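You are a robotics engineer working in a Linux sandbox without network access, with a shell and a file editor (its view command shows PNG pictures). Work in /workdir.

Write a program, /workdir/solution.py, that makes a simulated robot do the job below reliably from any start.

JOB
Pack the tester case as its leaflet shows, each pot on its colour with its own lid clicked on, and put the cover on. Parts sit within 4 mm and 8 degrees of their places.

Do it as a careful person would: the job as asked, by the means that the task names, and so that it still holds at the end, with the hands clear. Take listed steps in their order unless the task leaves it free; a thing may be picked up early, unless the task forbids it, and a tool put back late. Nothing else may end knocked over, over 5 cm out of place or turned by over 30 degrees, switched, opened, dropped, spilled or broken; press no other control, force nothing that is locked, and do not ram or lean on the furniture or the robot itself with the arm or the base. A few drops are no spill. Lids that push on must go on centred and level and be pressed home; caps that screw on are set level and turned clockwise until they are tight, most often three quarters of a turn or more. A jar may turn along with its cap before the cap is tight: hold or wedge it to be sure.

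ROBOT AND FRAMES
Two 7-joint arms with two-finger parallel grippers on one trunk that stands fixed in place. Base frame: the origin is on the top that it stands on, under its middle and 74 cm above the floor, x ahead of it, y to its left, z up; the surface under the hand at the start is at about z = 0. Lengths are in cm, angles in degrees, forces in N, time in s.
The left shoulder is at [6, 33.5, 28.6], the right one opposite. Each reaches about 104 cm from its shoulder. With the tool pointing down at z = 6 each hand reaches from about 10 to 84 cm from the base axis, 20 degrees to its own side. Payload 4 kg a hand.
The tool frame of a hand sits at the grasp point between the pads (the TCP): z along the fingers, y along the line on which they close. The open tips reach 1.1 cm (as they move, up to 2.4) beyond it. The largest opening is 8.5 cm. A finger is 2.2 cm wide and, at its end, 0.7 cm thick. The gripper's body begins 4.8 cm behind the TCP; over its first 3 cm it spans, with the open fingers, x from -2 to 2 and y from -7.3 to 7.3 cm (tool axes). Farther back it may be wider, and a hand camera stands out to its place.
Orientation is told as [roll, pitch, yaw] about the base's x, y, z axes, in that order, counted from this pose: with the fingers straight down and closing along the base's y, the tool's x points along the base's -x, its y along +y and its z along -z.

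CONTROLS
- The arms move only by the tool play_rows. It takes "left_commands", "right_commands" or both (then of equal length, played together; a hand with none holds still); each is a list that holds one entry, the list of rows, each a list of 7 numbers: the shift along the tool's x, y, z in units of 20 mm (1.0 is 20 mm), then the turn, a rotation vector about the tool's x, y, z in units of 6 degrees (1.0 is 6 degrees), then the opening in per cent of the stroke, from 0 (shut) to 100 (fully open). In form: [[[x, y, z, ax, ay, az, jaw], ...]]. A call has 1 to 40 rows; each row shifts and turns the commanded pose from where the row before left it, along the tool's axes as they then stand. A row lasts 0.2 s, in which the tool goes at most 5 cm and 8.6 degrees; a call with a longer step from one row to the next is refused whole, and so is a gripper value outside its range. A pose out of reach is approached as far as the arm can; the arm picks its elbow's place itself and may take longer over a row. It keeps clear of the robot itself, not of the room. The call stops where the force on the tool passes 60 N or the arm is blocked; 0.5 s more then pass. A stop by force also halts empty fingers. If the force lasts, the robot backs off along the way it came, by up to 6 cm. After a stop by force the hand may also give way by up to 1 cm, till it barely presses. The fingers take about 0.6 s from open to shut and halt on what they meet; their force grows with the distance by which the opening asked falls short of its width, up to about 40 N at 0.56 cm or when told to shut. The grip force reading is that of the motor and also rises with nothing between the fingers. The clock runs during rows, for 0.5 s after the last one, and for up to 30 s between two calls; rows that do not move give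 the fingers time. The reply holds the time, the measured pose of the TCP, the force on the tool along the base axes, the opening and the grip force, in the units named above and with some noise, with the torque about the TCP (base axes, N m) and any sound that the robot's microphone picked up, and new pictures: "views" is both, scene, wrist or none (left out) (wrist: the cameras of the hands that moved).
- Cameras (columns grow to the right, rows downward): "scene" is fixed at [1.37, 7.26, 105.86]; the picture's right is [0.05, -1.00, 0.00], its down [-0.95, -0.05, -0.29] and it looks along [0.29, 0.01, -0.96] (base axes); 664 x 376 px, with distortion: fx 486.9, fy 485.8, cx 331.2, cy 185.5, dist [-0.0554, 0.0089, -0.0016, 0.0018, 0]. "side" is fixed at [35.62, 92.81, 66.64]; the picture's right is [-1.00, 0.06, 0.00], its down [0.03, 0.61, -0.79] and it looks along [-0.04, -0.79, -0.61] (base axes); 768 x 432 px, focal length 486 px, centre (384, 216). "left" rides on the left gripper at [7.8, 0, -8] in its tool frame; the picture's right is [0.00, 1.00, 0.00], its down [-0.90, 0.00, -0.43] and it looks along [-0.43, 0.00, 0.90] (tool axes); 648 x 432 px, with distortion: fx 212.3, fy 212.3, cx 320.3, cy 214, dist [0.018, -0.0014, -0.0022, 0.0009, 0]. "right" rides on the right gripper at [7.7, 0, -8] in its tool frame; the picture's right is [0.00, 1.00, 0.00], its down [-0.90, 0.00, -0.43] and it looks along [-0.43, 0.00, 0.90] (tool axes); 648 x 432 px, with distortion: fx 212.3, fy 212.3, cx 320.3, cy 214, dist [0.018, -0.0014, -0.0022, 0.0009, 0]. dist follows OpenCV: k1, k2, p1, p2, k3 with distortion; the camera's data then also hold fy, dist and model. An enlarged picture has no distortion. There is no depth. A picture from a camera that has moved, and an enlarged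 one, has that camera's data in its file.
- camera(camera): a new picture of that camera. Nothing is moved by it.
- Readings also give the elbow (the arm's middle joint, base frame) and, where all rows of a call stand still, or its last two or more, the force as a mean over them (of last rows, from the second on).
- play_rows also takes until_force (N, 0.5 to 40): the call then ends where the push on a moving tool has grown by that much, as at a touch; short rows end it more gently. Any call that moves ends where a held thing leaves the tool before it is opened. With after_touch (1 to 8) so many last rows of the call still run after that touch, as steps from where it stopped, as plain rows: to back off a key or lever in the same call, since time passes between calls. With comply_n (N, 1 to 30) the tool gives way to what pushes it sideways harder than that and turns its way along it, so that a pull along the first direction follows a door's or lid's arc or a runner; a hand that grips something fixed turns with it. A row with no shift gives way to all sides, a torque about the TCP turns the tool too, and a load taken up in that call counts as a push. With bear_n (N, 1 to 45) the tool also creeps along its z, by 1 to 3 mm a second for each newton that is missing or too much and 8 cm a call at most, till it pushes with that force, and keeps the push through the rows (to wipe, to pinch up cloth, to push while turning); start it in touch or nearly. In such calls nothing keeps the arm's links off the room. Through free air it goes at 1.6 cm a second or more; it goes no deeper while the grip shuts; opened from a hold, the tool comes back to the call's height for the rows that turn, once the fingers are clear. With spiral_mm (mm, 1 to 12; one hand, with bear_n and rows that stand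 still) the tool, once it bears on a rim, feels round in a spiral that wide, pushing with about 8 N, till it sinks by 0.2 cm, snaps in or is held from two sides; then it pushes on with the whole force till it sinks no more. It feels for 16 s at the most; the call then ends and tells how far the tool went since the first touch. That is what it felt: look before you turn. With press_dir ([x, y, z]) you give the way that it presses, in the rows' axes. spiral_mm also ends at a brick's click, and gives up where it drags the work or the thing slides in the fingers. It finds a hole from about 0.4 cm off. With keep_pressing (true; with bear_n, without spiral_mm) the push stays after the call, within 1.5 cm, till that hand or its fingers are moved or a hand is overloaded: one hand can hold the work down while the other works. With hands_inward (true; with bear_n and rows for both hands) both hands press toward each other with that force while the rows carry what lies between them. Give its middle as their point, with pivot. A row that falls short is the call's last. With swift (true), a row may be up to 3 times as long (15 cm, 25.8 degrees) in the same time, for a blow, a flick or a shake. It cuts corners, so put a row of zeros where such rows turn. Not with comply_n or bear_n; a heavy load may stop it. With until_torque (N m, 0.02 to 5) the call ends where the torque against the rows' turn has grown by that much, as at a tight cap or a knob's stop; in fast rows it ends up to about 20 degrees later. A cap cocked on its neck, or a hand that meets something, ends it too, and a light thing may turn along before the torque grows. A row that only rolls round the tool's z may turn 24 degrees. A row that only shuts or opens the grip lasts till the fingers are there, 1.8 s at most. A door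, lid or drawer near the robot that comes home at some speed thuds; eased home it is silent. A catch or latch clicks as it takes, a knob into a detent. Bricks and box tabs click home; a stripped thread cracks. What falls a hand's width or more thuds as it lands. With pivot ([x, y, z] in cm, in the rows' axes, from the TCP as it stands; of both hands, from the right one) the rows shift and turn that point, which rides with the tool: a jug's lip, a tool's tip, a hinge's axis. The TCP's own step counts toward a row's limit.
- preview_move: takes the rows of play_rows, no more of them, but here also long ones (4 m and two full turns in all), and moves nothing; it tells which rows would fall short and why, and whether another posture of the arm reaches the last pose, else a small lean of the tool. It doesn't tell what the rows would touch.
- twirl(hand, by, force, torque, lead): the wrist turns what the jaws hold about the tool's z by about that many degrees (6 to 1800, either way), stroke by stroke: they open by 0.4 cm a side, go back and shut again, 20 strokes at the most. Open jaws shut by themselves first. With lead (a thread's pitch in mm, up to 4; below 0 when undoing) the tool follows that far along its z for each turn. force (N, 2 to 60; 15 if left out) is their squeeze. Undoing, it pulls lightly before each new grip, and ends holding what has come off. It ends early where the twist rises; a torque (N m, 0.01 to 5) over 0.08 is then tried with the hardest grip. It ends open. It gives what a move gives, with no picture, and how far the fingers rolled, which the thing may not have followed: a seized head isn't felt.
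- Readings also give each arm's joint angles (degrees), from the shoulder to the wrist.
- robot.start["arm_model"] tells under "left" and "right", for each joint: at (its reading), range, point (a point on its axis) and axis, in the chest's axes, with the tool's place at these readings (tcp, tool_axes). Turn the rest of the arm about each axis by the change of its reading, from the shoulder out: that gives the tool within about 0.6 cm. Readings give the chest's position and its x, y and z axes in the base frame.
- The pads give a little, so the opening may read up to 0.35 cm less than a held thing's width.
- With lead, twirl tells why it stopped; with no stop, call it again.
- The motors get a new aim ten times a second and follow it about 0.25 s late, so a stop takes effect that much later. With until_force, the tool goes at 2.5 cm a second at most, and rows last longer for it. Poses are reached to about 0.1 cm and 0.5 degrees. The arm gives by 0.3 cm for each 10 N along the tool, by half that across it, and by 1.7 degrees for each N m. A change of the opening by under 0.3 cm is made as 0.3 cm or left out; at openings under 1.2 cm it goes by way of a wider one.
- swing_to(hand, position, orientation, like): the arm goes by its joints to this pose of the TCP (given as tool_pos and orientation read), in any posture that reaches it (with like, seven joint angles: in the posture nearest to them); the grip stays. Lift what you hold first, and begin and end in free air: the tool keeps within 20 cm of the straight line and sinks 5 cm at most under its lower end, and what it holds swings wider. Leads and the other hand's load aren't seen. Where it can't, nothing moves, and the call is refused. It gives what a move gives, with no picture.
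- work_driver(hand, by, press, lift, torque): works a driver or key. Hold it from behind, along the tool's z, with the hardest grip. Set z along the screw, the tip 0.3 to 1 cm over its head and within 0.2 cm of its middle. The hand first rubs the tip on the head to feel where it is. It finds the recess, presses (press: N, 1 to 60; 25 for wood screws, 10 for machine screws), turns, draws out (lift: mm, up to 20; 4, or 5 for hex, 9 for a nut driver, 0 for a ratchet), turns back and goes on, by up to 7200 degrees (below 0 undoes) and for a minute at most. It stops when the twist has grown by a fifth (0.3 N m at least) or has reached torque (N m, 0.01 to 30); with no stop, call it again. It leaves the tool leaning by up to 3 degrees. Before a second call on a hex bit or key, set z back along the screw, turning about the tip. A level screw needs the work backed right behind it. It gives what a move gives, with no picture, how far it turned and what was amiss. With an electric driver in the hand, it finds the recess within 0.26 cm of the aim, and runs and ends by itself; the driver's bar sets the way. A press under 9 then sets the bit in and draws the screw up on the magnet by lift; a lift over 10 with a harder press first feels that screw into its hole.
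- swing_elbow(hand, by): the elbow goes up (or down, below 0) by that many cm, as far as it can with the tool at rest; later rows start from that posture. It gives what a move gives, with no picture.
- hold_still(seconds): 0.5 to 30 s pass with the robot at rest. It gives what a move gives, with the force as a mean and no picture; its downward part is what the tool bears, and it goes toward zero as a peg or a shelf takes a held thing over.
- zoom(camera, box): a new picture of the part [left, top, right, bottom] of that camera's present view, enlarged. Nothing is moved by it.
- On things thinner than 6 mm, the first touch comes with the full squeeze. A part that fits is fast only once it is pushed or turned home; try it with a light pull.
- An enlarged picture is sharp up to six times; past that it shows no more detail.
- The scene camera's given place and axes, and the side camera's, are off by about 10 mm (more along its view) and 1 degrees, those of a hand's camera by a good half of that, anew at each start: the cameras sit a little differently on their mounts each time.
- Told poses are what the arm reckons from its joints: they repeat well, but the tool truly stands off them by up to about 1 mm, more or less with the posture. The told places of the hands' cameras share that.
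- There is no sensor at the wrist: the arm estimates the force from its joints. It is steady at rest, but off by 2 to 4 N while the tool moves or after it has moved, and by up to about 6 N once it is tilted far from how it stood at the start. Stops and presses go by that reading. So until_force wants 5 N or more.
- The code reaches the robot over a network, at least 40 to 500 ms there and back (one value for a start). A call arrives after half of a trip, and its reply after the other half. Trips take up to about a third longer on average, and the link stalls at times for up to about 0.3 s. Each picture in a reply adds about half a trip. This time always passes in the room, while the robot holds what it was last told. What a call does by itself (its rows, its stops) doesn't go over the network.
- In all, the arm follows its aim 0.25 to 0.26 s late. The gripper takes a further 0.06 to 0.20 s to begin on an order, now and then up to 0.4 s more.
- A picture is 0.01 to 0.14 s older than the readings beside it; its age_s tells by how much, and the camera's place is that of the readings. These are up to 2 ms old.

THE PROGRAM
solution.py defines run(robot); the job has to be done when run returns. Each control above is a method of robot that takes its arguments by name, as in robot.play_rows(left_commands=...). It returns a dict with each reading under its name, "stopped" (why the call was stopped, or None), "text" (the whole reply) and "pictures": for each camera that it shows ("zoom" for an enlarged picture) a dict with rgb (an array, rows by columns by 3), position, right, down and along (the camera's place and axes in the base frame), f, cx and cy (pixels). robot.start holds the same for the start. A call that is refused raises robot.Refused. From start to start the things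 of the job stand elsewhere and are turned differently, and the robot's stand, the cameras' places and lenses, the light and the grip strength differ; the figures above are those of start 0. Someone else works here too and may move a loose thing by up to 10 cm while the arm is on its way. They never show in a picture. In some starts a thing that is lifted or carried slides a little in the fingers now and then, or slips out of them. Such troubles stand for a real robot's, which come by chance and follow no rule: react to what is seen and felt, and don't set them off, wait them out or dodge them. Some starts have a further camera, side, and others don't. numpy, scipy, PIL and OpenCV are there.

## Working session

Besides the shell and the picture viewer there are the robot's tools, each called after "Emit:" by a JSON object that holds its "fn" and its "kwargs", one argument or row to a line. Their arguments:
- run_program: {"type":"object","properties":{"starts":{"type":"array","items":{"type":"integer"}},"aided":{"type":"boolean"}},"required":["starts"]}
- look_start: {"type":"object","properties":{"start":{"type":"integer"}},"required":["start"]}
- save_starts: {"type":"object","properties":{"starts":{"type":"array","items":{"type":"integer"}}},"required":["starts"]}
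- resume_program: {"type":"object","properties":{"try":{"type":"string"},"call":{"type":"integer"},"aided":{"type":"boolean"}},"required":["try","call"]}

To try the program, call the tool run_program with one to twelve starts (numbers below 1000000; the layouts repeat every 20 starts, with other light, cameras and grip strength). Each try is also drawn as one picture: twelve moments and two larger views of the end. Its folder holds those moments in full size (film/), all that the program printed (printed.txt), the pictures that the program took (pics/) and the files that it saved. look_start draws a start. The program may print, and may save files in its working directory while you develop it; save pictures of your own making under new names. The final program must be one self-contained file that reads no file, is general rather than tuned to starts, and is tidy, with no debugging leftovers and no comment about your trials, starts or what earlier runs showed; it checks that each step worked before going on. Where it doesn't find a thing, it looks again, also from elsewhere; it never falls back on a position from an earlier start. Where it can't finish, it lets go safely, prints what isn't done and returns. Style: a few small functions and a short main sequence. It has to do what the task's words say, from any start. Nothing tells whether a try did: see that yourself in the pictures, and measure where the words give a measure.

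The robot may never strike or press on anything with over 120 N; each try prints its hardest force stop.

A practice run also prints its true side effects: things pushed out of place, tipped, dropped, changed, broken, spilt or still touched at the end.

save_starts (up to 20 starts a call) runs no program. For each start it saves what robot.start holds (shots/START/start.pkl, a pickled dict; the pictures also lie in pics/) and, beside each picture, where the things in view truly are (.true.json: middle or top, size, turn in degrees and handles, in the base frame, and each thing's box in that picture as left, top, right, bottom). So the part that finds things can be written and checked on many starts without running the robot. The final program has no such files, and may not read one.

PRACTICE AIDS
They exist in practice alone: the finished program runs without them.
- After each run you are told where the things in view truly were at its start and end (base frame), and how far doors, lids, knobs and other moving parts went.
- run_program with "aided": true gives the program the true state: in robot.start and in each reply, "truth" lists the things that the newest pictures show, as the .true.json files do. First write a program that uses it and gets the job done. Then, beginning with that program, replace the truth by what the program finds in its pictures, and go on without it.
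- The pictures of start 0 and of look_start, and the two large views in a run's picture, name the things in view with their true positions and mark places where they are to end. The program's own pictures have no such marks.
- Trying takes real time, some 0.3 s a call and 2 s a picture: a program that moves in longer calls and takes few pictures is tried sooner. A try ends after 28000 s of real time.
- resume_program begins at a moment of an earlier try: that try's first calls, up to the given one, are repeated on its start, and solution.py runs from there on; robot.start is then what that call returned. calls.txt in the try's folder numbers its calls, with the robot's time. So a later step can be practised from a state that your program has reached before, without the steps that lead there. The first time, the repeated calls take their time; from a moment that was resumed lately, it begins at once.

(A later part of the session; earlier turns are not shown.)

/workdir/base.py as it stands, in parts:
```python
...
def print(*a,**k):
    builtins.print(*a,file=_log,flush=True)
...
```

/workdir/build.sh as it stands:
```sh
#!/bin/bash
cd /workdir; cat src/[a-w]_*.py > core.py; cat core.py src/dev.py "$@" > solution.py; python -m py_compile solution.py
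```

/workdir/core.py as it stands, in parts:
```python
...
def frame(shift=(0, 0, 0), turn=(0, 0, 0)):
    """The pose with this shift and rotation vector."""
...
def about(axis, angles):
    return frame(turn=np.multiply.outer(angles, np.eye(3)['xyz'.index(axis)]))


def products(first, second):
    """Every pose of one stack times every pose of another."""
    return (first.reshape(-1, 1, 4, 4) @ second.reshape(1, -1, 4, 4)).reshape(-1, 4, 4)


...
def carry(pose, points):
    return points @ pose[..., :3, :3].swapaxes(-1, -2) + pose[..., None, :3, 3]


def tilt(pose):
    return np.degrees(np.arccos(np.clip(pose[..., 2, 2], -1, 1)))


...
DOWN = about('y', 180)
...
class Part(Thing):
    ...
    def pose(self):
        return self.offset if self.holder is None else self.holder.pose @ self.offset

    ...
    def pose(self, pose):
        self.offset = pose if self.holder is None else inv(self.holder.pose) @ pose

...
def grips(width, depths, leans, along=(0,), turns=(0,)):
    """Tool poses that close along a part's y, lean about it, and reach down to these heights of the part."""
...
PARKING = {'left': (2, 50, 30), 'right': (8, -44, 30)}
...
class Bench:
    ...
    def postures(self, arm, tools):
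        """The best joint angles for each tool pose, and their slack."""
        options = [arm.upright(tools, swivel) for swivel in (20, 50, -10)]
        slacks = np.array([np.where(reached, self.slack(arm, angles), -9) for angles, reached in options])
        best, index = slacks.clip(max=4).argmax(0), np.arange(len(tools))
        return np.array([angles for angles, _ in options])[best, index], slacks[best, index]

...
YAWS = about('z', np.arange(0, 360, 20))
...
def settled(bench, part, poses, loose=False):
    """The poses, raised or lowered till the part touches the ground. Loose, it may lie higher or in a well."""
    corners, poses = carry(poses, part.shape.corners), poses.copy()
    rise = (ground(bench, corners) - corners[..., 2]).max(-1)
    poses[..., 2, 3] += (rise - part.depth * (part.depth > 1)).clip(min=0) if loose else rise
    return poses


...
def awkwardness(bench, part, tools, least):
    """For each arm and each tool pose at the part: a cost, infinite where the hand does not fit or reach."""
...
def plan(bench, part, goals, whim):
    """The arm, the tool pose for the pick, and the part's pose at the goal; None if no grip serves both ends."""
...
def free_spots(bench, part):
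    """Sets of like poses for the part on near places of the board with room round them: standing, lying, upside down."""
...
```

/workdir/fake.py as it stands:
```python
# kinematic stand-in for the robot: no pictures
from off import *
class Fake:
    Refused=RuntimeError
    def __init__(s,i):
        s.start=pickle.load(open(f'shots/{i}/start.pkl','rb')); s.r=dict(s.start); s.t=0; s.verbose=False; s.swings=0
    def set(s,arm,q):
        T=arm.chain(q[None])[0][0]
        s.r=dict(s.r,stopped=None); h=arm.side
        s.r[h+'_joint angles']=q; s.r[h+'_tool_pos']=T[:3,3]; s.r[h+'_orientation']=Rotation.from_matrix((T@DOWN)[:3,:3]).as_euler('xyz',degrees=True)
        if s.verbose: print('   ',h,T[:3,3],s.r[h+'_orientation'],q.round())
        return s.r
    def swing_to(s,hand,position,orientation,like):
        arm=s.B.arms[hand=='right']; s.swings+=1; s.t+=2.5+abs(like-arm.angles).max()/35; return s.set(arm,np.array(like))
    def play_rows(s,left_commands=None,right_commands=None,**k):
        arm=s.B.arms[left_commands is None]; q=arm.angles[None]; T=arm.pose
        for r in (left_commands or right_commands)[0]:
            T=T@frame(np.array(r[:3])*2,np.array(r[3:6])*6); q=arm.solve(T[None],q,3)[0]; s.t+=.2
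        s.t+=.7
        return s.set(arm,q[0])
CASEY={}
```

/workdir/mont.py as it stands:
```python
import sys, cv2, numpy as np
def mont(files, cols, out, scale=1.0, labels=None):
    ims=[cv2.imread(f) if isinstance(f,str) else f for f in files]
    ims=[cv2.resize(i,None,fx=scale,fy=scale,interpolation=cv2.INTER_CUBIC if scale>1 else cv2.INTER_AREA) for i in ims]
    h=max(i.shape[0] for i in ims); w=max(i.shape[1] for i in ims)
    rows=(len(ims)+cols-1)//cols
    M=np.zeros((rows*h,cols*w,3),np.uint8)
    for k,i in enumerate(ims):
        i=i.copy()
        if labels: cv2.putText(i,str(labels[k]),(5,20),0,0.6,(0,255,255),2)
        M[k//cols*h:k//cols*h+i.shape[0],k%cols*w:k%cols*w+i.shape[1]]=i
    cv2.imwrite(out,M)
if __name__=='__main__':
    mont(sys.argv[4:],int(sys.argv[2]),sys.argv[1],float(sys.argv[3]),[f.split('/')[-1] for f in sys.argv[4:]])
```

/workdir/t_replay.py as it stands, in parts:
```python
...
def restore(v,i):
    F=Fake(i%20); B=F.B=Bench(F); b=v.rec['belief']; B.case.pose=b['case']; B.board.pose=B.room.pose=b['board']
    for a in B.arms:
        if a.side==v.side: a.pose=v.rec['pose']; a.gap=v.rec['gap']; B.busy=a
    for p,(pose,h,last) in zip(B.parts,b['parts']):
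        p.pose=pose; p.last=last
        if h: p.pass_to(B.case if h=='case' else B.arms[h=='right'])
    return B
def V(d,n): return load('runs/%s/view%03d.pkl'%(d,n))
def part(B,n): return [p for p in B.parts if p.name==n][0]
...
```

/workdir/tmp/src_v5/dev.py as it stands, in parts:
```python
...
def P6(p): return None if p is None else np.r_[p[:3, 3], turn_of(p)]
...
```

```bash
cd /workdir; cat t_survey.py t_drops.py t_replay.py; cat seg.sh; ls runs; du -sh runs; df -h /workdir | tail -1
```

```text
# replays the start-up of recorded runs: calibration, board, look
from t_replay import *
from t_find import tname
import core
def startviews(d,B):
    vs=[]
    for f in sorted(glob.glob('runs/%s/view*.pkl'%d)):
        r=pickle.load(open(f,'rb'))
        if r['tag']!='start': break
        v=load(f); v.arm=B.arms[v.side=='right']; vs.append(v)
    return vs
def replay(d):
    i=int(d.split('start')[1]); F=Fake(i%20); B=F.B=Bench(F); vs=startviews(d,B)[2:]
    t=time.time(); assert B.find_case(vs[:1]); B.board.pose=B.room.pose=frame(B.case.pose[:3,3]*(1,1,0)+(5.5,0,0))
    pairs=[(a,b) for a,b in zip(vs,vs[1:]) if a.f<213<b.f and norm(a.rec['pose']-b.rec['pose'])<.1]
    views=[v for p in pairs for v in p]; close=[v for v in vs[1:] if v not in views]
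    B.calibrate(views[::2]+close); B.find_board(views[::2]); t1=time.time()-t
    return B,views,i,t1
def report(B,i):
    out=[]
    for t in truth(i%20):
        c=np.array(t['centre']); ps=[p for p in B.known() if p.name==tname(t['name'])]
        if not ps: out.append(f"MISSING {t['name']}"); continue
        p=min(ps,key=lambda p:norm(p.pose[:3,3]-c)); e=norm(p.pose[:3,3]-c); tl=tilt(p.pose); tl=min(tl,180-tl) if 'brush' in p.name else tl
        if e>.25 or abs(tl-t['tilt'])>5 or p.sure<1.1: out.append(f"{p.name} e{e:.2f} tilt {tl:.0f}/{t['tilt']} sure {p.sure:.2f}")
    return out
if __name__=='__main__':
    for d in sys.argv[1:]:
        B,views,i,t1=replay(d); t=time.time(); look(B,views)
        print(d,'t %.0f %.0f'%(t1,time.time()-t),'case',P6(B.case.pose)[[0,1,5]],report(B,i),[p.name for p in B.parts if p.pose is None],flush=True)
# benchmark: first two looks after each injected drop
from t_replay import *
import re,core,multiprocessing as mp
NAMES={'cover':'case cover','brush':'mini brush','roller':'mini roller'}
def cases():
    out=[]
    for d in sorted(os.path.basename(x) for x in glob.glob('runs/0*') if 'DROPPED' in (open(x+'/log.txt').read() if os.path.exists(x+'/log.txt') else '')):
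        L=open('runs/%s/log.txt'%d).read().split('\n'); name=None; vs=[]; n=0; close=False
        for l in L:
            if l.startswith('DROPPED'): name=re.match(r'DROPPED (.*) d ',l)[1]; n=0; close=False; vs=[]
            elif l.startswith('  view'): vs.append(int(l.split()[1]))
            elif l.startswith('   look') and name:
                if n==0 or close: out.append((d,name,tuple(vs[-2:] if n==0 else vs[-1:]),'near' if close else 'far'))
                if close: name=None
                n+=1; vs=[]; close=found; found=False
            elif l.startswith('   sight') or 'no grip' in l: name=None
            if l.startswith('   found %s'%name): found=True
            elif not l.startswith('   found') and not l.startswith('   lost'): found=False
    return out
def setup(c):
    d,name,ns,kind=c; vs=[V(d,n) for n in ns]; B=restore(vs[0],int(d.split('start')[1]))
    ps=[p for p in B.parts if p.name==name and p.pose is None and p.last is not None]
    if not ps: return
    p=ps[0]; p.doubt=1.; p.tries=1
    T=[t for v in vs for t in v.rec['truth'] or [] if t['name']==NAMES.get(name,name.replace('pot','tester'))]
    others=[q.pose[:3,3] for q in B.known() if q.name==name]
    T=[t for t in T if all(norm(o-t['centre'])>1.5 for o in others)]
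    for q in B.parts: q.sure=1.5
    return B,p,vs,T[0] if T else None
def one(c):
    s=setup(c)
    if s is None: return ''
    B,p,vs,t=s; t0=time.time(); core.RANDOM=np.random.default_rng(SEED); look(B,vs); dt=time.time()-t0
    head='%s %s %s %s'%(c[0][-2:],c[2][-1],c[3],c[1])
    if t is None: return ('? ' if p.pose is not None else '?none ')+head
    if p.pose is None: return 'MISS %s z %.1f tilt %d'%(head,t['centre'][2],t['tilt'])
    e=p.pose[:3,3]-t['centre']; a=tilt(p.pose); b=t['tilt']
    if c[1] in('roller','brush'): a,b=min(a,180-a),min(b,180-b)
    ok=norm(e)<(.6 if c[3]=='far' else .4) and abs(a-b)<(12 if c[3]=='far' else 7)
    return '%s %s sure %.2f err %s z %.1f tilt %d/%d %.0fs'%('ok' if ok else 'BAD',head,p.sure,e,t['centre'][2],a,b,dt)
SEED=int(os.environ.get('SEED',0))
if __name__=='__main__':
    C=[c for c in cases() if len(sys.argv)<2 or any(w in '%s:%d %s'%(c[0][-2:],c[2][-1],c[1]) for w in sys.argv[1:])]
    t0=time.time()
    with mp.Pool(2) as P: R=P.map(one,C,1)
    for r in R:
        if r and (len(sys.argv)>1 or not r.startswith(('ok','? '))): print(r)
    print({k:sum(r.startswith(k) for r in R) for k in ('ok','BAD','MISS','? ','?none')},'%.0fs'%(time.time()-t0))
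from fake import *
import time,sys
from mont import mont
def restore(v,i):
    F=Fake(i%20); B=F.B=Bench(F); b=v.rec['belief']; B.case.pose=b['case']; B.board.pose=B.room.pose=b['board']
    for a in B.arms:
        if a.side==v.side: a.pose=v.rec['pose']; a.gap=v.rec['gap']; B.busy=a
    for p,(pose,h,last) in zip(B.parts,b['parts']):
        p.pose=pose; p.last=last
        if h: p.pass_to(B.case if h=='case' else B.arms[h=='right'])
    return B
def V(d,n): return load('runs/%s/view%03d.pkl'%(d,n))
def part(B,n): return [p for p in B.parts if p.name==n][0]
def show(v,B,s=1,extra=()):
    im=img(v,s)
    for t in [B.case]+B.known(): draw(im,v,t,B.things(),s)
    for t in extra: draw(im,v,t,[t],s,(255,0,255))
    return im
def survey_views(d):
    vs=[]; 
    for f in sorted(glob.glob('runs/%s/view*.pkl'%d)):
        r=pickle.load(open(f,'rb'))
        if r['tag']!='start': nxt=f; break
        vs.append(f)
    vs=[load(f) for f in vs]
    out=[]
    for a,b in zip(vs,vs[1:]):
        if a.f<220<b.f and norm(a.told-b.told)<3 and norm(a.rec['pose']-b.rec['pose'])<.1: out+=[a,b]
    return out,load(nxt)
def grid(ims,cols=2,f='tmp/a.png'):
    ims=[cv2.resize(i,(648,432)) for i in ims]; ims+=[ims[0]*0]*(-len(ims)%cols)
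    cv2.imwrite(f,np.vstack([np.hstack(ims[k:k+cols]) for k in range(0,len(ims),cols)]))
#!/bin/bash
# seg.sh run "part name" [pattern] : compact log of the attempts for a part
awk -v p="PART $2 " '/^PART/{on=(index($0,p)==1)} on' runs/$1/log.txt | grep -E "${3:-^PART|DROPPED|TROUBLE|found|lost|check|proud|pressed|view}" | sed -E 's/ +/ /g; s/\[ /[/g; s/ hold .*//' | awk '/^ view/{printf "v%s ",$2; next} {print substr($0,1,140)}'
002_start0
003_start0
004_start0
005_start0
006_start0
006_start20
007_start0
008_start0
008_start5
009_start1
009_start11
009_start15
009_start18
009_start4
009_start5
009_start6
009_start8
010_start10
010_start12
010_start13
010_start14
010_start16
010_start17
010_start19
010_start2
010_start3
010_start5
010_start7
010_start9
011_start0
011_start3
012_start0
012_start19
012_start3
012_start7
013_start20
013_start21
013_start22
013_start25
014_start20
015_start20
016_start24
016_start26
016_start31
016_start32
017_start23
017_start27
017_start35
017_start38
017_start39
017_start46
018_start28
018_start29
018_start30
018_start36
018_start58
018_start59
019_start33
019_start34
019_start37
019_start40
019_start41
019_start42
3.1G	runs
/dev/vda        252G  4.7G   77G   6% /
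```

```bash
cd /workdir && cat t_cand.py t_stuck.py; cat t_dry.py | head -60; diff -r tmp/src_v5 src | head -150
```

```text
from t_drops import *
_s=core.sureness; REC={}
def sure(B,p,vs,sup):
    r=_s(B,p,vs,sup); REC[round(r,6)]=(sup,*agreement(p,vs,B.things())); return r
core.sureness=sure
def go(c):
    B,p,vs,t=setup(c); C=sorted(candidates(B,p,vs),key=lambda g:-g[0]); out=['%s:%d %s truth %s %d'%(c[0][-2:],c[2][-1],c[1],t['centre'],t['tilt'])]
    for s,pose,_ in C[:4]: out.append('   %.2f %s err %s tilt %d'%(s,np.array(REC[round(s,6)]),pose[:3,3]-t['centre'],tilt(pose)))
    v=vs[-1]; cen=np.array(t['centre']); q=v.project(cen[None])[0]; size=400
    if not(0<q[0]<648 and 0<q[1]<432): v=vs[0]; q=v.project(cen[None])[0]
    r=(p.shape.radius+1.5)*v.f/norm(v.eye-cen); s=size/2/r; im=img(v,s)
    if C: p.pose=C[0][1]; draw(im,v,p,B.things(),s)
    return '\n'.join(out),cv2.warpAffine(im,np.float32([[1,0,size/2-q[0]*s],[0,1,size/2-q[1]*s]]),(size,size))
if __name__=='__main__':
    C=[c for c in cases() if '%s:%d'%(c[0][-2:],c[2][-1]) in sys.argv[1:]]
    with mp.Pool(2) as P: R=P.map(go,C,1)
    for r in R: print(r[0])
    ims=[r[1] for r in R]; n=min(4,len(ims)); ims+=[ims[0]*0]*(-len(ims)%n)
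    cv2.imwrite('tmp/a.png',np.vstack([np.hstack(ims[k:k+n]) for k in range(0,len(ims),n)]))
from t_dry import *
core.TRIES=6
def stuck(i,name,rel,before=None):
    B,F=scene(i,0); LOG.clear(); p=part(B,name); k=B.parts.index(p); CUR[0]=p; t0=time.time()
    for q in B.parts[:k]: q.pose=B.case.pose@q.seat; q.pass_to(B.case)
    p.pose=settled(B,p,(B.case.pose@rel)[None])[0]; p.tries=1
    try:
        B.aim(B.arms[1],(30,-10,0),30); B.aim(B.arms[0],p.pose[:3,3],28)
        ok=pack(B,B.parts[:k+1])
    except Trouble as e: ok=str(e)
    print(i,name,ok,'tries',p.tries,'%.0fs'%(time.time()-t0),*[l for l in LOG if "ASIDE" not in l][:12],flush=True)
_place=core.place
def place(B,arm,p,base,goal): _place(B,arm,p,base,goal); LOG.append(f"[{p.name}>{base.name} t{tilt(p.pose):.0f} l{180-tilt(arm.pose):.0f} {arm.side[0]}]")
core.place=place
if __name__=='__main__':
  for i in map(int,sys.argv[1:]):
    stuck(i,'green lid',frame([4.1,5.5,0],[180,0,0]))
    stuck(i,'red lid',frame([4.1,.1,0]))
    stuck(i,'purple lid',frame([-6,3,0],[180,0,0]))
    stuck(i,'purple lid',frame([3,-18,0],[180,0,0]))
# dry run of the whole sequence with true poses and no pictures; argv: shuffle(0/1) layouts...
from t_replay import *
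from t_find import tname
import core, types
LOG=[]
core.log=lambda *a:None; core.P6=P6; core.TAG=['']; core.SKIP=[]; core.JOG=lambda *a:0
def scene(i,shuffle):
    F=Fake(i); B=F.B=Bench(F); T=truth(i)
    tt={t['name']:t for t in T}
    sw=[t for t in T if 'brush' in t['name']]
    B.case.pose=frame((np.round((CASE(i)[:3,3]-(1.65,.35,0))/5)*5+(1.65,.35,0))*(1,1,0)); B.board.pose=B.room.pose=B.case.pose@frame([5.5,0,0])
    used=[]
    for p in B.parts:
        tt=[t for t in T if tname(t['name'])==p.name and t not in used]
        if tt: used.append(tt[0]); p.pose=tpose(tt[0])@about('y',90*(tt[0]['tilt']>60))
    for p in B.parts:
        if p.pose is None: p.pose=settled(B,p,B.board.pose[None]@frame([5,-20,0]))[0]; p.pose=next(free_spots(B,p))[0]
    if shuffle:
        R=np.random.default_rng(shuffle*100+i)
        for p in B.parts:
            for k in range(30):
                a=R.random()*7; q=nudge(p.pose,np.r_[R.uniform(3,10)*np.array([np.cos(a),np.sin(a)]),0,0,0,R.uniform(-40,40)]); q=settled(B,p,q[None])[0]
                g=B.clearance(q[None],np.vstack([p.shape.corners,p.shape.dots]),[p,B.board,B.fixed[0]]).min()
                if g>1.5 and q[0,3]>-3 and abs(q[1,3]-B.board.pose[1,3])<43: p.pose=q; break
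    return B,F
import glob
def CASE(i):
    d=[d for d in NEW+DIRS if d.endswith('start%d'%i)][0]
    return pickle.load(open(d+'/scene.pkl','rb'))['case'] if os.path.exists(d+'/scene.pkl') else MOUNTS[d]['case']
def flook(B,views):
    for p in B.parts:
        if p.pose is None and p.last is not None: p.pose=p.last
core.look=flook; Arm.view=lambda *a:None
def fsight(B,arm,p,views): p.held_fit=0
core.sight=fsight; Bench.fit_case=lambda *a:1; Bench.case_fit=0; core.check=lambda *a:None
_play=Arm.play
def play(arm,poses,opening=None,rest=0,**o):
    if o.get('until_force')==6: poses=[raised(poses[-1],.35)]
    _play(arm,poses,opening,rest,**o); arm.snaps=1
    arm.gap=max(arm.opening,CUR[0].width) if arm.opening==0 else arm.opening
Arm.play=play
_read=Arm.read
def read(arm,r):
    g=getattr(arm,'gap',None); _read(arm,r)
    if g is not None: arm.gap=g
Arm.read=read
CUR=[None]
_pick=core.pick
def pick(B,p,*a): CUR[0]=p; return _pick(B,p,*a)
core.pick=pick
_det=Bench.detour
def det(s,arm,ends,*l):
    t=time.time(); r=_det(s,arm,ends,*l); LOG.append(f"{CUR[0] and CUR[0].name[:8]}:{arm.side[0]}{len(r) if r else 'FAIL'}/{time.time()-t:.0f}s"); return r
Bench.detour=det
_aside=core.set_aside
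def aside(B,p,w): r=_aside(B,p,w); LOG.append(f'ASIDE({p.name},{r})'); return r
core.set_aside=aside
if __name__=='__main__':
  sh=int(sys.argv[1])
  for i in map(int,sys.argv[2:]):
diff -r tmp/src_v5/b_models.py src/b_models.py
101a102,103
>         self.dot_areas = areas[face] / (share[face] + 1e-12) * ends[-1] / count
>         self.mark = self.dots[self.dot_paints == self.key].mean(0) if self.key else None
131,132c133,135
<     profile = [(0, -.6), (1.8, -.6), (1.9, -.5), (1.9, .5), (1.8, .6), (0, .6)]
<     return Shape([loft([row + (colour,) for row in profile])], [cylinder(1.9, (-.6, .6))], colour)
---
>     profile = [(1.6, -.6), (1.8, -.6), (1.9, -.5), (1.9, .5), (1.8, .6), (0, .6)]
>     hollow = loft([(0, -.6, colour), (1.6, -.6, 'margin'), (1.61, -.6)])
>     return Shape([loft([row + (colour,) for row in profile]), hollow], [cylinder(1.9, (-.6, .6))], colour)
diff -r tmp/src_v5/c_vision.py src/c_vision.py
6a7
> AREA = .5
125,127c126,130
<     """How well the paints agree with the views in each pose."""
<     weights, votes = np.concatenate([view.votes(shape, poses) for view in views], -1)
<     return (weights * votes).sum(-1) / (weights.sum(-1) + 15)
---
>     """How well the paints agree with the views in each pose, and how much of the pictures that explains."""
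>     weights, votes = np.stack([view.votes(shape, poses) for view in views], 1)
>     eyes = np.array([view.eye for view in views])[:, None]
>     sizes = (eyes[..., 2] / norm(eyes - poses[:, :3, 3], axis=-1) / shape.radius) ** 2
>     return (weights * votes).sum((0, 2)) / (weights.sum((0, 2)) + 15) + AREA * (weights * votes @ shape.dot_areas * sizes).mean(0)
130,131c133,134
< def search(shape, poses, views, freedom, settle=lambda poses: poses, weight=1 / 6):
<     """The pose near one of these whose paints agree best with the views; low poses are the likelier."""
---
> def search(shape, poses, views, freedom, settle=lambda poses: poses, weight=0):
>     """The pose near one of these whose paints agree best with the views; with a weight, low poses are the likelier."""
diff -r tmp/src_v5/d_arm.py src/d_arm.py
108,109c108,109
<     def swing(self, angles):
<         """Goes by the joints to this posture. Tells whether the robot took the order."""
---
>     def swing(self, angles, splits=2):
>         """Goes by the joints to this posture, in stages if the robot refuses the whole way. Tells whether it got there."""
116c116
<             return False
---
>             return splits > 0 and all(self.swing(stop, splits - 1) for stop in ((self.angles + angles) / 2, angles))
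diff -r tmp/src_v5/f_finding.py src/f_finding.py
24a25,32
> def oddness(bench, part):
>     """How far the part's pose is from resting on something: the gap under its middle, in cm."""
>     points = np.vstack([part.corners(), carry(part.pose, part.shape.dots)])
>     gaps = np.min([points[:, 2] - ground(bench, points)] + [other.distance(points) for other in bench.things() if other is not part], 0)
>     sides = (points - part.pose[:3, 3]) @ cylinder(1, (0,)).T > -.1
>     return np.where(sides, gaps[:, None], 9).min(0).max().clip(.3, 4) - .3 if part.holder is None else 0
> 
> 
28c36
<     return (support + agreed) * shown / (shown + 2) + .4 * part.shape.clear
---
>     return (support + min(agreed, 2 * support)) * shown / (shown + 2) + .4 * part.shape.clear - oddness(bench, part) / 8
31,35c39,43
< def right_way_up(pose, view):
<     """The pose of a lid, turned over if the view shows its other face. The hollow face is darker than its rim."""
<     side = np.sign(carry(inv(pose), view.eye[None])[0, 2])
<     rim, inside = [view.hsv[view.pixels(carry(pose, cylinder(radius, (.6 * side,))))][:, 2] for radius in (1.72, 1.42)]
<     return pose @ about('x', 180 * (np.mean(inside < .85 * rim) > .5) - 180 * (side < 0))
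---
> def shows_other_face(lid, view):
>     """Whether the view shows the other face of a lid than its pose says. The hollow face is darker than its rim."""
>     side = np.sign(carry(inv(lid.pose), view.eye[None])[0, 2])
>     rim, inside = [view.hsv[view.pixels(carry(lid.pose, cylinder(radius, (.6 * side,))))][:, 2] for radius in (1.72, 1.42)]
>     return (np.mean(inside < .85 * rim) > .5) == (side > 0)
38c46
< def refit(bench, part, poses, views, spread=1.):
---
> def refit(bench, part, poses, views, spread=1., loose=False):
42c50
<     heights, loose, turn = ground(bench, rim), ground(bench, middle[None])[0] > BOARD_TOP, 25 / shape.radius
---
>     heights, loose, turn = ground(bench, rim), loose or ground(bench, middle[None])[0] > BOARD_TOP, 25 / shape.radius
46a55,56
>     roaming = np.diag([.7, .7, 0, tip * loose, tip * loose, turn])
>     roaming[2, :3] = loose * (views[0].eye - middle) / norm(views[0].eye - middle)
48,50c58,64
<         part.pose = search(shape, nudge(poses, amount * lean), views, np.diag([.7, .7, loose, tip * loose, tip * loose, turn]) * spread,
<                            lambda poses: settled(bench, part, poses, loose))
<         support = best_fit(part, views, bench.things(), freedom, max(.3 * reach, shape.radius / 20), tries=2 + 4 * shape.clear)
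---
>         part.pose = search(shape, nudge(poses, amount * lean), views, roaming * spread,
>                            lambda poses: settled(bench, part, poses, loose), .02 if loose else .25)
>         for _ in range(2):
>             support = best_fit(part, views, bench.things(), freedom, max(.3 * reach, shape.radius / 20), tries=2 + 4 * shape.clear)
>             if not (part.clicks and shows_other_face(part, views[0])):
>                 break
>             part.pose = part.pose @ about('x', 180)
52c66
<         if support > GOOD_FIT or results[0][0] < .4:
---
>         if support > GOOD_FIT + .1 * loose or results[0][0] < .4:
56c70
<     return sure, right_way_up(pose, views[0]) if part.clicks else pose
---
>     return sure, pose
79,83c93,96
< def candidates(bench, part, views):
<     """Poses in which the views show a part like this one, and how sure each is."""
<     shape, spots, guesses = part.shape, [], []
<     key = shape.dots[shape.dot_paints == shape.key].mean(0)
<     height = (shape.corners[:, 2].max() + key[2]) / 2 - shape.corners[:, 2].min()
---
> def spots_of(bench, part, views):
>     """Where the views show the part's key paint, each with the direction to the camera."""
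>     shape, spots = part.shape, []
>     height = (shape.corners[:, 2].max() + shape.mark[2]) / 2 - shape.corners[:, 2].min()
88,95c101,121
<             if all(norm(spot - other) > 1.2 for other in spots) and vacant(bench, spot) and seeing(bench, spot, [view]):
<                 spots.append(spot)
<     for rest, spot in itertools.product(part.rests, spots):
<         best, jitter = seeing(bench, spot, views), RANDOM.normal(0, .6, (6 * len(YAWS), 3))
<         poses = settled(bench, part, frame(spot + jitter) @ np.tile(YAWS, (6, 1, 1)) @ rest @ frame(-key))
<         scores = score(shape, poses, best)
<         guesses.append((scores.max() + .2 * np.allclose(rest, np.eye(4)), poses[np.argsort(-scores)[:5]], best))
<     guesses = sorted(guesses, key=lambda guess: -guess[0])[:10]
---
>             if all(norm(spot - other) > 1.2 for other, _ in spots) and (part.tries or seeing(bench, spot, [view])):
>                 spots.append((spot, (view.eye - spot) / norm(view.eye - spot)))
>     return spots
> 
> 
> def guesses(bench, part, spot, sight):
>     """Sets of poses at the spot: one for each way that the part rests and, after a mishap, some any way up."""
>     mark = frame(-part.shape.mark)
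>     for rest in part.rests if vacant(bench, spot) else ():
>         places = frame(spot + RANDOM.normal(0, .6, (12 * len(YAWS), 3))) @ np.tile(YAWS, (12, 1, 1))
>         rolls = part.symmetries[RANDOM.integers(len(part.symmetries), size=len(places))]
>         yield settled(bench, part, places @ rest @ rolls @ mark), .2 * np.allclose(rest, np.eye(4)), False
>     for _ in range(3 if part.tries and not part.shape.clear and vacant(bench, spot + 4 * sight) else 0):
>         places = spot + RANDOM.normal(0, .4, (2000, 3)) + RANDOM.uniform(-1, 4, (2000, 1)) * sight
>         turns = Rotation.from_quat(RANDOM.normal(size=(2000, 4))).as_rotvec(degrees=True)
>         yield settled(bench, part, frame(places, turns) @ mark, True), 0, True
> 
> 
> def candidates(bench, part, views):
>     """Poses in which the views show a part like this one, and how sure each is."""
>     found, ranked = [], []
97,99c123,134
<         if apart(pose, part.last)[0] < 6 and seeing(bench, pose[:3, 3], views):
<             guesses.append((1, pose[None], seeing(bench, pose[:3, 3], views)))
<     return [(*refit(bench, part, poses, best), part) for top, poses, best in guesses if top > .1]
---
>         if apart(pose, part.last)[0] < 6 and (best := seeing(bench, pose[:3, 3], views)):
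>             found.append((*refit(bench, part, pose[None], best), part))
>     for spot, sight in spots_of(bench, part, views):
>         for poses, bonus, loose in guesses(bench, part, spot, sight):
>             if best := seeing(bench, spot + 4 * sight * loose, views):
```

```bash
cd /workdir && export OMP_NUM_THREADS=1 OPENBLAS_NUM_THREADS=1 && ./build.sh && cp -r src tmp/src_v6 && (timeout 570 python t_survey.py 017_start23 017_start27 017_start35 017_start38 017_start39 > tmp/s1.txt 2>&1 & timeout 570 python t_survey.py 017_start46 018_start28 018_start29 018_start30 018_start36 > tmp/s2.txt 2>&1; wait); cat tmp/s1.txt tmp/s2.txt; cat fake.py
```

```text
017_start23 t 2 111 case [31.63 10.3   0.07] ['green pot e0.36 tilt 2/0 sure 1.06', 'roller e0.17 tilt 180/0 sure 1.28', 'roller e0.10 tilt 180/0 sure 1.23', 'orange lid e0.10 tilt 14/24 sure 1.79', 'yellow lid e0.08 tilt 0/0 sure 0.93'] []
017_start27 t 2 90 case [31.63 15.43  0.09] ['roller e0.19 tilt 180/0 sure 1.53', 'roller e0.17 tilt 180/0 sure 1.31', 'brush e0.29 tilt 0/0 sure 1.32', 'swatch book e0.29 tilt 1/0 sure 1.81'] []
017_start35 t 2 92 case [31.68 -4.71  0.05] [] []
017_start38 t 2 84 case [26.72  0.3  -0.11] ['orange pot e0.16 tilt 0/0 sure 1.09', 'roller e0.06 tilt 180/0 sure 1.52'] []
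017_start39 t 2 93 case [31.68 15.34 -0.01] ['red lid e0.30 tilt 19/21 sure 1.91'] []
017_start46 t 2 89 case [31.65 15.41  0.03] ['roller e0.16 tilt 180/0 sure 1.45', 'roller e0.14 tilt 180/0 sure 1.42', 'brush e0.18 tilt 7/0 sure 1.38', 'swatch book e0.29 tilt 5/0 sure 1.83'] []
018_start28 t 2 116 case [31.67 10.27  0.17] ['roller e0.11 tilt 180/0 sure 1.55', 'roller e0.13 tilt 180/0 sure 1.39', 'cover e0.38 tilt 2/0 sure 1.17', 'orange lid e0.23 tilt 11/16 sure 1.90'] []
018_start29 t 2 97 case [31.73 15.35 -0.05] ['roller e0.10 tilt 180/0 sure 1.41', 'swatch book e0.33 tilt 4/0 sure 1.78'] []
018_start30 t 2 102 case [31.74  5.2   0.07] ['roller e0.06 tilt 180/0 sure 1.58', 'roller e0.07 tilt 180/0 sure 1.44'] []
018_start36 t 2 95 case [31.72  5.19 -0.06] ['roller e0.13 tilt 180/0 sure 1.51', 'roller e0.12 tilt 180/0 sure 1.46'] []
# kinematic stand-in for the robot: no pictures
from off import *
class Fake:
    Refused=RuntimeError
    def __init__(s,i):
        s.start=pickle.load(open(f'shots/{i}/start.pkl','rb')); s.r=dict(s.start); s.t=0; s.verbose=False; s.swings=0
    def set(s,arm,q):
        T=arm.chain(q[None])[0][0]
        s.r=dict(s.r,stopped=None); h=arm.side
        s.r[h+'_joint angles']=q; s.r[h+'_tool_pos']=T[:3,3]; s.r[h+'_orientation']=Rotation.from_matrix((T@DOWN)[:3,:3]).as_euler('xyz',degrees=True)
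        if s.verbose: print('   ',h,T[:3,3],s.r[h+'_orientation'],q.round())
        return s.r
    def swing_to(s,hand,position,orientation,like):
        arm=s.B.arms[hand=='right']; s.swings+=1; s.t+=2.5+abs(like-arm.angles).max()/35; return s.set(arm,np.array(like))
    def play_rows(s,left_commands=None,right_commands=None,**k):
        arm=s.B.arms[left_commands is None]; q=arm.angles[None]; T=arm.pose
        for r in (left_commands or right_commands)[0]:
            T=T@frame(np.array(r[:3])*2,np.array(r[3:6])*6); q=arm.solve(T[None],q,3)[0]; s.t+=.2
        s.t+=.7
        return s.set(arm,q[0])
CASEY={}
```

```bash
cd /workdir && grep -E "^PART|FAILED" runs/019_start41/log.txt | cut -c1-90 | awk '{printf "%s | ", $0} END{print ""}' | sed -E 's/ +/ /g' | cut -c1-3500; grep -n "FAILED" runs/019_*/log.txt
```

```text
PART red pot 0 [ 25.45 -26.06 3.16 -1.77 -0.5 -66.43] | PART orange pot 0 [ 10. -7.69 2.11 -0. -0. -114.81] | PART orange pot 1 None | PART yellow pot 0 [ 31.43 -24.21 2.95 0.57 -0.12 -61.29] | PART green pot 0 [ 21.95 -3.35 3.04 1.78 -1.98 139.47] | PART blue pot 0 [ 36.48 -4.69 3.06 0. 0. 122.54] | PART blue pot 1 None | PART blue pot 2 None | PART purple pot 0 [ 12.59 17.42 1.99 -0. -0. -143.42] | PART purple pot 1 None | PART purple pot 2 None | PART red lid 0 [ 38.37 -22.03 1.5 0. 0. 67.22] | PART red lid 1 None | PART red lid 2 None | PART red lid 3 [ 47.2 -10.61 1.8 -161.93 -78.25 -0.04] | PART red lid 4 [ 29.29 -18.74 1.77 176.09 -36.94 0.09] | PART red lid 5 [ 43.25 -18.63 1.69 -117.22 136.47 -0.1 ] | PART red lid 6 [ 29.15 -18.62 1.71 77.31 -162.37 0.41] | FAILED red lid | PART orange lid 0 [ 36.12 -15.71 1.59 0. 0. -23.57] | PART orange lid 1 None | PART yellow lid 0 [ 50.15 0.73 1.52 0. 0. -68.96] | PART green lid 0 [ 43.37 -28.18 1.34 14.24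 -8.92 60.68] | PART green lid 1 None | PART blue lid 0 [42.84 -4.89 1.54 0. 0. 79.36] | PART purple lid 0 [ 50.73 -17.51 1.63 -2.49 -1.42 129.85] | PART purple lid 1 None | PART purple lid 2 None | PART roller 0 [48.9 13.2 3.43 0. 0. 76.16] | PART roller 1 None | PART roller 0 [48.2 6.19 3.4 0. 0. 22.67] | PART roller 1 None | PART swatch book 0 [ 50.62 42.3 1.72 2.3 -1.53 -94.48] | PART swatch book 1 None | PART brush 0 [ 50.74 26.72 1.51 -0. -0. -93.01] | PART brush 0 [ 45.63 26.77 1.51 0. 0. -87.8 ] | PART brush 1 None | PART brush 2 None | PART cover 0 [ 3.8 60.15 4.1 -0. -0. -122.73] | PART cover 1 None | PART cover 2 None | 
runs/019_start34/log.txt:946:FAILED roller
runs/019_start37/log.txt:827:FAILED green lid
runs/019_start40/log.txt:1242:FAILED blue pot
runs/019_start40/log.txt:1243:FAILED purple pot
runs/019_start40/log.txt:1909:FAILED brush
runs/019_start41/log.txt:568:FAILED red lid
runs/019_start42/log.txt:655:FAILED roller
runs/019_start42/log.txt:720:FAILED roller
runs/019_start42/log.txt:923:FAILED brush
runs/019_start42/log.txt:1021:FAILED brush
```

```bash
cd /workdir && ./seg.sh 019_start41 "red lid"; sed -n 400,470p runs/019_start41/log.txt | cut -c1-200 | grep -v "^  \[" | head -40
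```

```text
PART red lid 0 [38.37 -22.03 1.5 0. 0. 67.22]
v84  found red lid 1.84 [38.46 -21.94 1.56] tilt 0.0 moved 0.14 TRUE-err [0.16 0.06 0.06] tilt 0/0
DROPPED red lid d 10.0 v 0.7 [9.62 0.12 8.42 0.29 -0.29 150.03]
TROUBLE injected slip
PART red lid 1 None
v85 v86  found red lid 1.49 [45.49 12.98 2.1 ] tilt 20.0 moved 7.90 TRUE-err [0.19 -0.02 -0.4 ] tilt 20/138
v87 v88  found red lid 1.15 [45.17 12.84 2.42] tilt 32.0 moved 0.47 TRUE-err [-0.13 -0.16 -0.08] tilt 32/138
TROUBLE the fingers did not close on it
PART red lid 2 None
v89 v90  found red lid 1.82 [45.69 11.86 1.52] tilt 180.0 moved 1.43 TRUE-err [0.09 -0.04 0.02] tilt 0/180
v91  found red lid 1.69 [45.76 11.83 1.51] tilt 180.0 moved 0.08 TRUE-err [0.16 -0.07 0.01] tilt 0/180
v92 v93 v94 v95  proud 0.3
PART red lid 3 [47.2 -10.61 1.8 -161.93 -78.25 -0.04]
v96  found red lid 1.79 [47.28 -10.7 1.63] tilt 180.0 moved 0.21 
v97 v98 v99 v100  proud 0.27
PART red lid 4 [29.29 -18.74 1.77 176.09 -36.94 0.09]
v101  found red lid 1.83 [29.32 -18.54 1.58] tilt 180.0 moved 0.27 TRUE-err [0.12 0.06 0.08] tilt 0/180
v102 v103 v104 v105  proud 0.19
PART red lid 5 [43.25 -18.63 1.69 -117.22 136.47 -0.1 ]
v106  found red lid 1.83 [43.33 -18.71 1.58] tilt 180.0 moved 0.16 TRUE-err [0.13 -0.01 0.08] tilt 0/180
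v107 v108 v109 v110  proud 0.21
PART red lid 6 [29.15 -18.62 1.71 77.31 -162.37 0.41]
v111  found red lid 1.83 [29.18 -18.7 1.55] tilt 180.0 moved 0.18 
v112 v113 v114 v115  proud 0.19
   found red lid 1.84 [ 38.46 -21.94   1.56] tilt 0.0 moved 0.14 TRUE-err [0.16 0.06 0.06] tilt 0/0
   look 1.1s missing []
DROPPED red lid d 10.0 v 0.7 [  9.62   0.12   8.42   0.29  -0.29 150.03]
TROUBLE injected slip
PART red lid 1 None
  view 85 red lid f=212
  view 86 red lid f=412
   found red lid 1.49 [45.49 12.98  2.1 ] tilt 20.0 moved 7.90 TRUE-err [ 0.19 -0.02 -0.4 ] tilt 20/138
   look 10.2s missing []
  view 87 red lid f=550
   look 1.8s missing ['red lid']
  view 88 red lid f=212
   found red lid 1.15 [45.17 12.84  2.42] tilt 32.0 moved 0.47 TRUE-err [-0.13 -0.16 -0.08] tilt 32/138
   look 3.8s missing []
TROUBLE the fingers did not close on it
PART red lid 2 None
  view 89 red lid f=212
  view 90 red lid f=259
   found red lid 1.82 [45.69 11.86  1.52] tilt 180.0 moved 1.43 TRUE-err [ 0.09 -0.04  0.02] tilt 0/180
   look 85.7s missing []
  view 91 red lid f=506
   found red lid 1.69 [45.76 11.83  1.51] tilt 180.0 moved 0.08 TRUE-err [ 0.16 -0.07  0.01] tilt 0/180
   look 4.2s missing []
  view 92 red lid f=212
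  view 93 red lid f=964
   sight  [ 0.16 -0.08 -0.14] [ 1. -4.  0.] [ 0.91 88.55  0.93] TRUE-err [-0.03 -0.07  0.22] tilt 5/180
  view 94 red lid f=212
  view 95 red lid f=944
   sight  [-0.02  0.03 -0.04] [-0.  1. -0.] [ 0.88 88.52  0.92] TRUE-err [-0.04 -0.02  0.19] tilt 1/175
   proud 0.3 hold [ -0.12  -0.01   2.26 -18.29  -8.53 133.43] [ 0.88 88.52  0.92] case [31.77 15.2   0.02  0.    0.   -0.  ] [ 0.76 38.67  1.  ]
PART red lid 3 [  47.2   -10.61    1.8  -161.93  -78.25   -0.04]
```

```bash
cd /workdir && export OMP_NUM_THREADS=1 OPENBLAS_NUM_THREADS=1 && cat > tmp/q.py <<'E'
import sys; sys.path.insert(0,'.')
from t_replay import *
import core
for n in (97,102,107):
  v=V('019_start41',n); B=restore(v,41); p=part(B,'red lid')
  w=V('019_start41',n-1); p.holder=None; p.pose=restore(w,41).parts[6].last
  p.pose=settled(B,p,p.pose[None])[0]
  for a in B.arms:
    if a is not B.busy: a.parked=B.postures(a,(B.board.pose@frame(PARKING[a.side])@about('z',180)@DOWN)[None])[0][0]
  print(P6(p.pose))
  for goals in free_spots(B,p):
    r=plan(B,p,goals,0); print(len(goals),P6(goals[0]),r and r[0].side)
    if abs(tilt(goals[0])-90)<5:
        picks, places = products(p.pose @ p.symmetries, p.grips), products(goals, p.grips)
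        a,b=[np.isfinite(awkwardness(B,p,t,l)).reshape(2,-1,len(p.grips)).sum(1) for t,l in((picks,.08),(places,.05))]
        print(a,b,sep='\n')
E
python tmp/q.py
```

```text
[  47.2   -10.61    1.51 -161.93  -78.25   -0.04]
24 [ 47.22 -10.63   1.5    0.     0.    51.58] None
48 [ 47.22 -10.63   2.8   76.58 -64.26  76.58] None
[[ 0  0  0  0  0  0  0  0  0  0  0  0  0  0  0  0 13  1  5  1  5  0  1 13  2  9  1  5  0  1 12 11]
 [ 0  0  0  0  0  0  0  0  0  0  0  0  0  0  0  0 13  4  8  1  6  1  2 13  6 10  1  6  1  2 11 11]]
[[0 0 0 0 0 0 0 0 0 0 0 0 0 0 0 0 0 0 0 0 0 0 0 0 0 0 0 0 0 0 0 0]
 [0 0 0 0 0 1 2 0 0 0 0 0 1 2 0 0 0 0 0 0 0 0 0 0 0 0 0 0 0 0 0 0]]
24 [ 29.22 -18.65   1.5    0.     0.    51.58] None
24 [ 29.22 -18.65   2.8  116.4  -20.53 116.4 ] None
[[ 0  0  0  0  0  0  0  0  0  0  0  0  0  0  0  0 13  1  5  1  5  0  1 13  2  9  1  5  0  1 12 11]
 [ 0  0  0  0  0  0  0  0  0  0  0  0  0  0  0  0 13  4  8  1  6  1  2 13  6 10  1  6  1  2 11 11]]
[[0 0 0 0 0 0 0 0 0 0 0 0 0 0 0 0 0 0 0 0 0 0 0 0 0 0 0 0 0 0 0 0]
 [0 0 0 0 0 1 1 0 0 0 0 0 1 1 0 0 0 0 0 0 0 0 0 0 0 0 0 0 0 0 0 0]]
24 [ 29.22 -18.65   1.5  162.07  78.32   0.  ] right
[ 29.29 -18.74   1.5  176.09 -36.94   0.09]
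24 [ 29.22 -18.65   1.5    0.     0.   -23.69] None
24 [ 29.22 -18.65   2.8  116.4  -20.53 116.4 ] None
[[ 0  0  0  0  0  0  0  0  0  0  0  0  0  0  0  0 24  9 17  1  1  0  0 24 10 17  2  2  0  0 24 24]
 [ 0  0  0  0  0  0  0  0  0  0  0  0  0  0  0  0 23  7 15  5  4  3  2 23  8 15  5  4  3  2 23 23]]
[[0 0 0 0 0 0 0 0 0 0 0 0 0 0 0 0 0 0 0 0 0 0 0 0 0 0 0 0 0 0 0 0]
 [0 0 0 0 0 1 1 0 0 0 0 0 1 1 0 0 0 0 0 0 0 0 0 0 0 0 0 0 0 0 0 0]]
24 [ 43.22 -18.64   1.5    0.     0.   -23.69] None
24 [ 43.22 -18.64   2.8    0.   -90.     0.  ] None
[[ 0  0  0  0  0  0  0  0  0  0  0  0  0  0  0  0 24  9 17  1  1  0  0 24 10 17  2  2  0  0 24 24]
 [ 0  0  0  0  0  0  0  0  0  0  0  0  0  0  0  0 23  7 15  5  4  3  2 23  8 15  5  4  3  2 23 23]]
[[0 0 0 0 0 0 0 0 0 0 0 0 0 0 0 0 0 0 0 0 0 0 0 0 0 0 0 0 0 0 0 0]
 [0 0 0 0 0 0 0 0 0 0 0 0 0 0 0 0 0 0 0 0 0 0 0 0 0 0 0 0 0 0 0 0]]
24 [ 43.22 -18.64   1.5  176.17 -36.95  -0.  ] right
[  43.25  -18.63    1.5  -117.22  136.47   -0.1 ]
24 [ 43.22 -18.64   1.5   -0.    -0.   -98.68] None
24 [ 43.22 -18.64   2.8    0.   -90.     0.  ] None
[[ 0  0  0  0  0  0  0  0  0  0  0  0  0  0  0  0  0  6  9  6  7  0  0  0  6 11  7  8  0  0  0  0]
 [ 0  0  0  0  0  0  0  0  0  0  0  0  0  0  0  0 24 18 21 13 14  0  0 24 18 23 15 15  0  0 24 24]]
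[[0 0 0 0 0 0 0 0 0 0 0 0 0 0 0 0 0 0 0 0 0 0 0 0 0 0 0 0 0 0 0 0]
 [0 0 0 0 0 0 0 0 0 0 0 0 0 0 0 0 0 0 0 0 0 0 0 0 0 0 0 0 0 0 0 0]]
24 [ 29.22 -18.65   1.5   -0.    -0.   -98.68] None
24 [ 29.22 -18.65   2.8  116.4  -20.53 116.4 ] None
[[ 0  0  0  0  0  0  0  0  0  0  0  0  0  0  0  0  0  6  9  6  7  0  0  0  6 11  7  8  0  0  0  0]
 [ 0  0  0  0  0  0  0  0  0  0  0  0  0  0  0  0 24 18 21 13 14  0  0 24 18 23 15 15  0  0 24 24]]
[[0 0 0 0 0 0 0 0 0 0 0 0 0 0 0 0 0 0 0 0 0 0 0 0 0 0 0 0 0 0 0 0]
 [0 0 0 0 0 1 1 0 0 0 0 0 1 1 0 0 0 0 0 0 0 0 0 0 0 0 0 0 0 0 0 0]]
24 [  29.22  -18.65    1.5   117.28 -136.55   -0.  ] right
```

```bash
cd /workdir && export OMP_NUM_THREADS=1 OPENBLAS_NUM_THREADS=1 && cat > tmp/q.py <<'E'
import sys; sys.path.insert(0,'.')
from t_replay import *
import core
v=V('019_start41',97); B=restore(v,41); p=part(B,'red lid')
w=V('019_start41',96); p.holder=None; p.pose=restore(w,41).parts[6].last
p.pose=settled(B,p,p.pose[None])[0]
for a in B.arms:
    a.parked=B.postures(a,(B.board.pose@frame(PARKING[a.side])@about('z',180)@DOWN)[None])[0][0]
for q in B.parts:
    if q is not p and q.holder is None: q.pose=None
print(P6(B.board.pose))
for x in (-10,-4,2,8):
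  for y in (-34,-26,-18,18,26,34):
    spot=carry(B.board.pose,np.array([[x,y,0.]]))[0]
    lying = settled(B, p, frame(spot) @ YAWS @ about('y', -90))
    c=np.isfinite(awkwardness(B,p,lying@p.grips[6],.2))
    d=np.isfinite(awkwardness(B,p,lying@about('z',180)@p.grips[5],.2))
    print(spot[:2],*[''.join('.#'[int(k)] for k in r) for r in (*c,*d)], (c.any(0)&np.roll((c|d).any(0),9)).sum())
E
python tmp/q.py
```

```text
[37.19 15.36  0.    0.    0.    0.05]
[ 27.22 -18.65] ..........######## .......##########. ..........#####.## ........########.. 4
[ 27.22 -10.65] #........###....#. ......######....#. #........#####.... .......##########. 5
[27.21 -2.65] ....#...##........ .....#####......#. ....#...####...... .......####.###.#. 4
[27.17 33.35] .........######... .................. ....##..#######... .....#..#......... 2
[27.17 41.35] .......#########.. .......#.......... .....###########.. ....####.......... 3
[27.16 49.35] .....############. ....###........... ......###########. ....###........... 8
[ 33.22 -18.65] ..........#####.## .......##########. ..........#####.## ........########.. 4
[ 33.22 -10.65] #........###....## .....#######....## #........######... .......##########. 8
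[33.21 -2.65] ##.......###.....# #....#######.....# .#.......####..... ......#####..##### 9
[33.17 33.35] ........########.. .................. ........#######... .................. 0
[33.17 41.35] .......#########.. .................. ....###########... ....###........... 3
[33.16 49.35] .....############. ....###........... .....###########.. ....###........... 8
[ 39.22 -18.64] ...........####### .......#...######. ...........#####.# ...........######. 2
[ 39.22 -10.64] #..#.......##...## ....####...##...## #..#.......#####.# .......#....#####. 7
[39.21 -2.64] ####.......##..... #...####.......... .###.......####... .....###.....##### 8
[39.17 33.36] .......#...#####.. .......#.......... .......#...####... .......#.......... 0
[39.17 41.36] ......##...######. ......#........... ....####...####... ...####........... 7
[39.16 49.36] ....####...####### ...###............ .....###....####.. ...###............ 10
[ 45.22 -18.64] #............##### .............##### #...........####.# ............#####. 0
[ 45.22 -10.64] ###..........#..## #..###.......#..## ###.........####.# .....##......####. 4
[45.21 -2.64] ###..........#.... ##.###............ ###.........####.. ...####.......#### 4
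[45.17 33.36] .....#.......####. .....#............ ....###.....###... .##.###........... 4
[45.17 41.36] .....#.......####. ..#..#............ ....###.....####.. ..####............ 4
[45.16 49.36] ...###......###### ..####............ ....###.....#####. ..####............ 7
```

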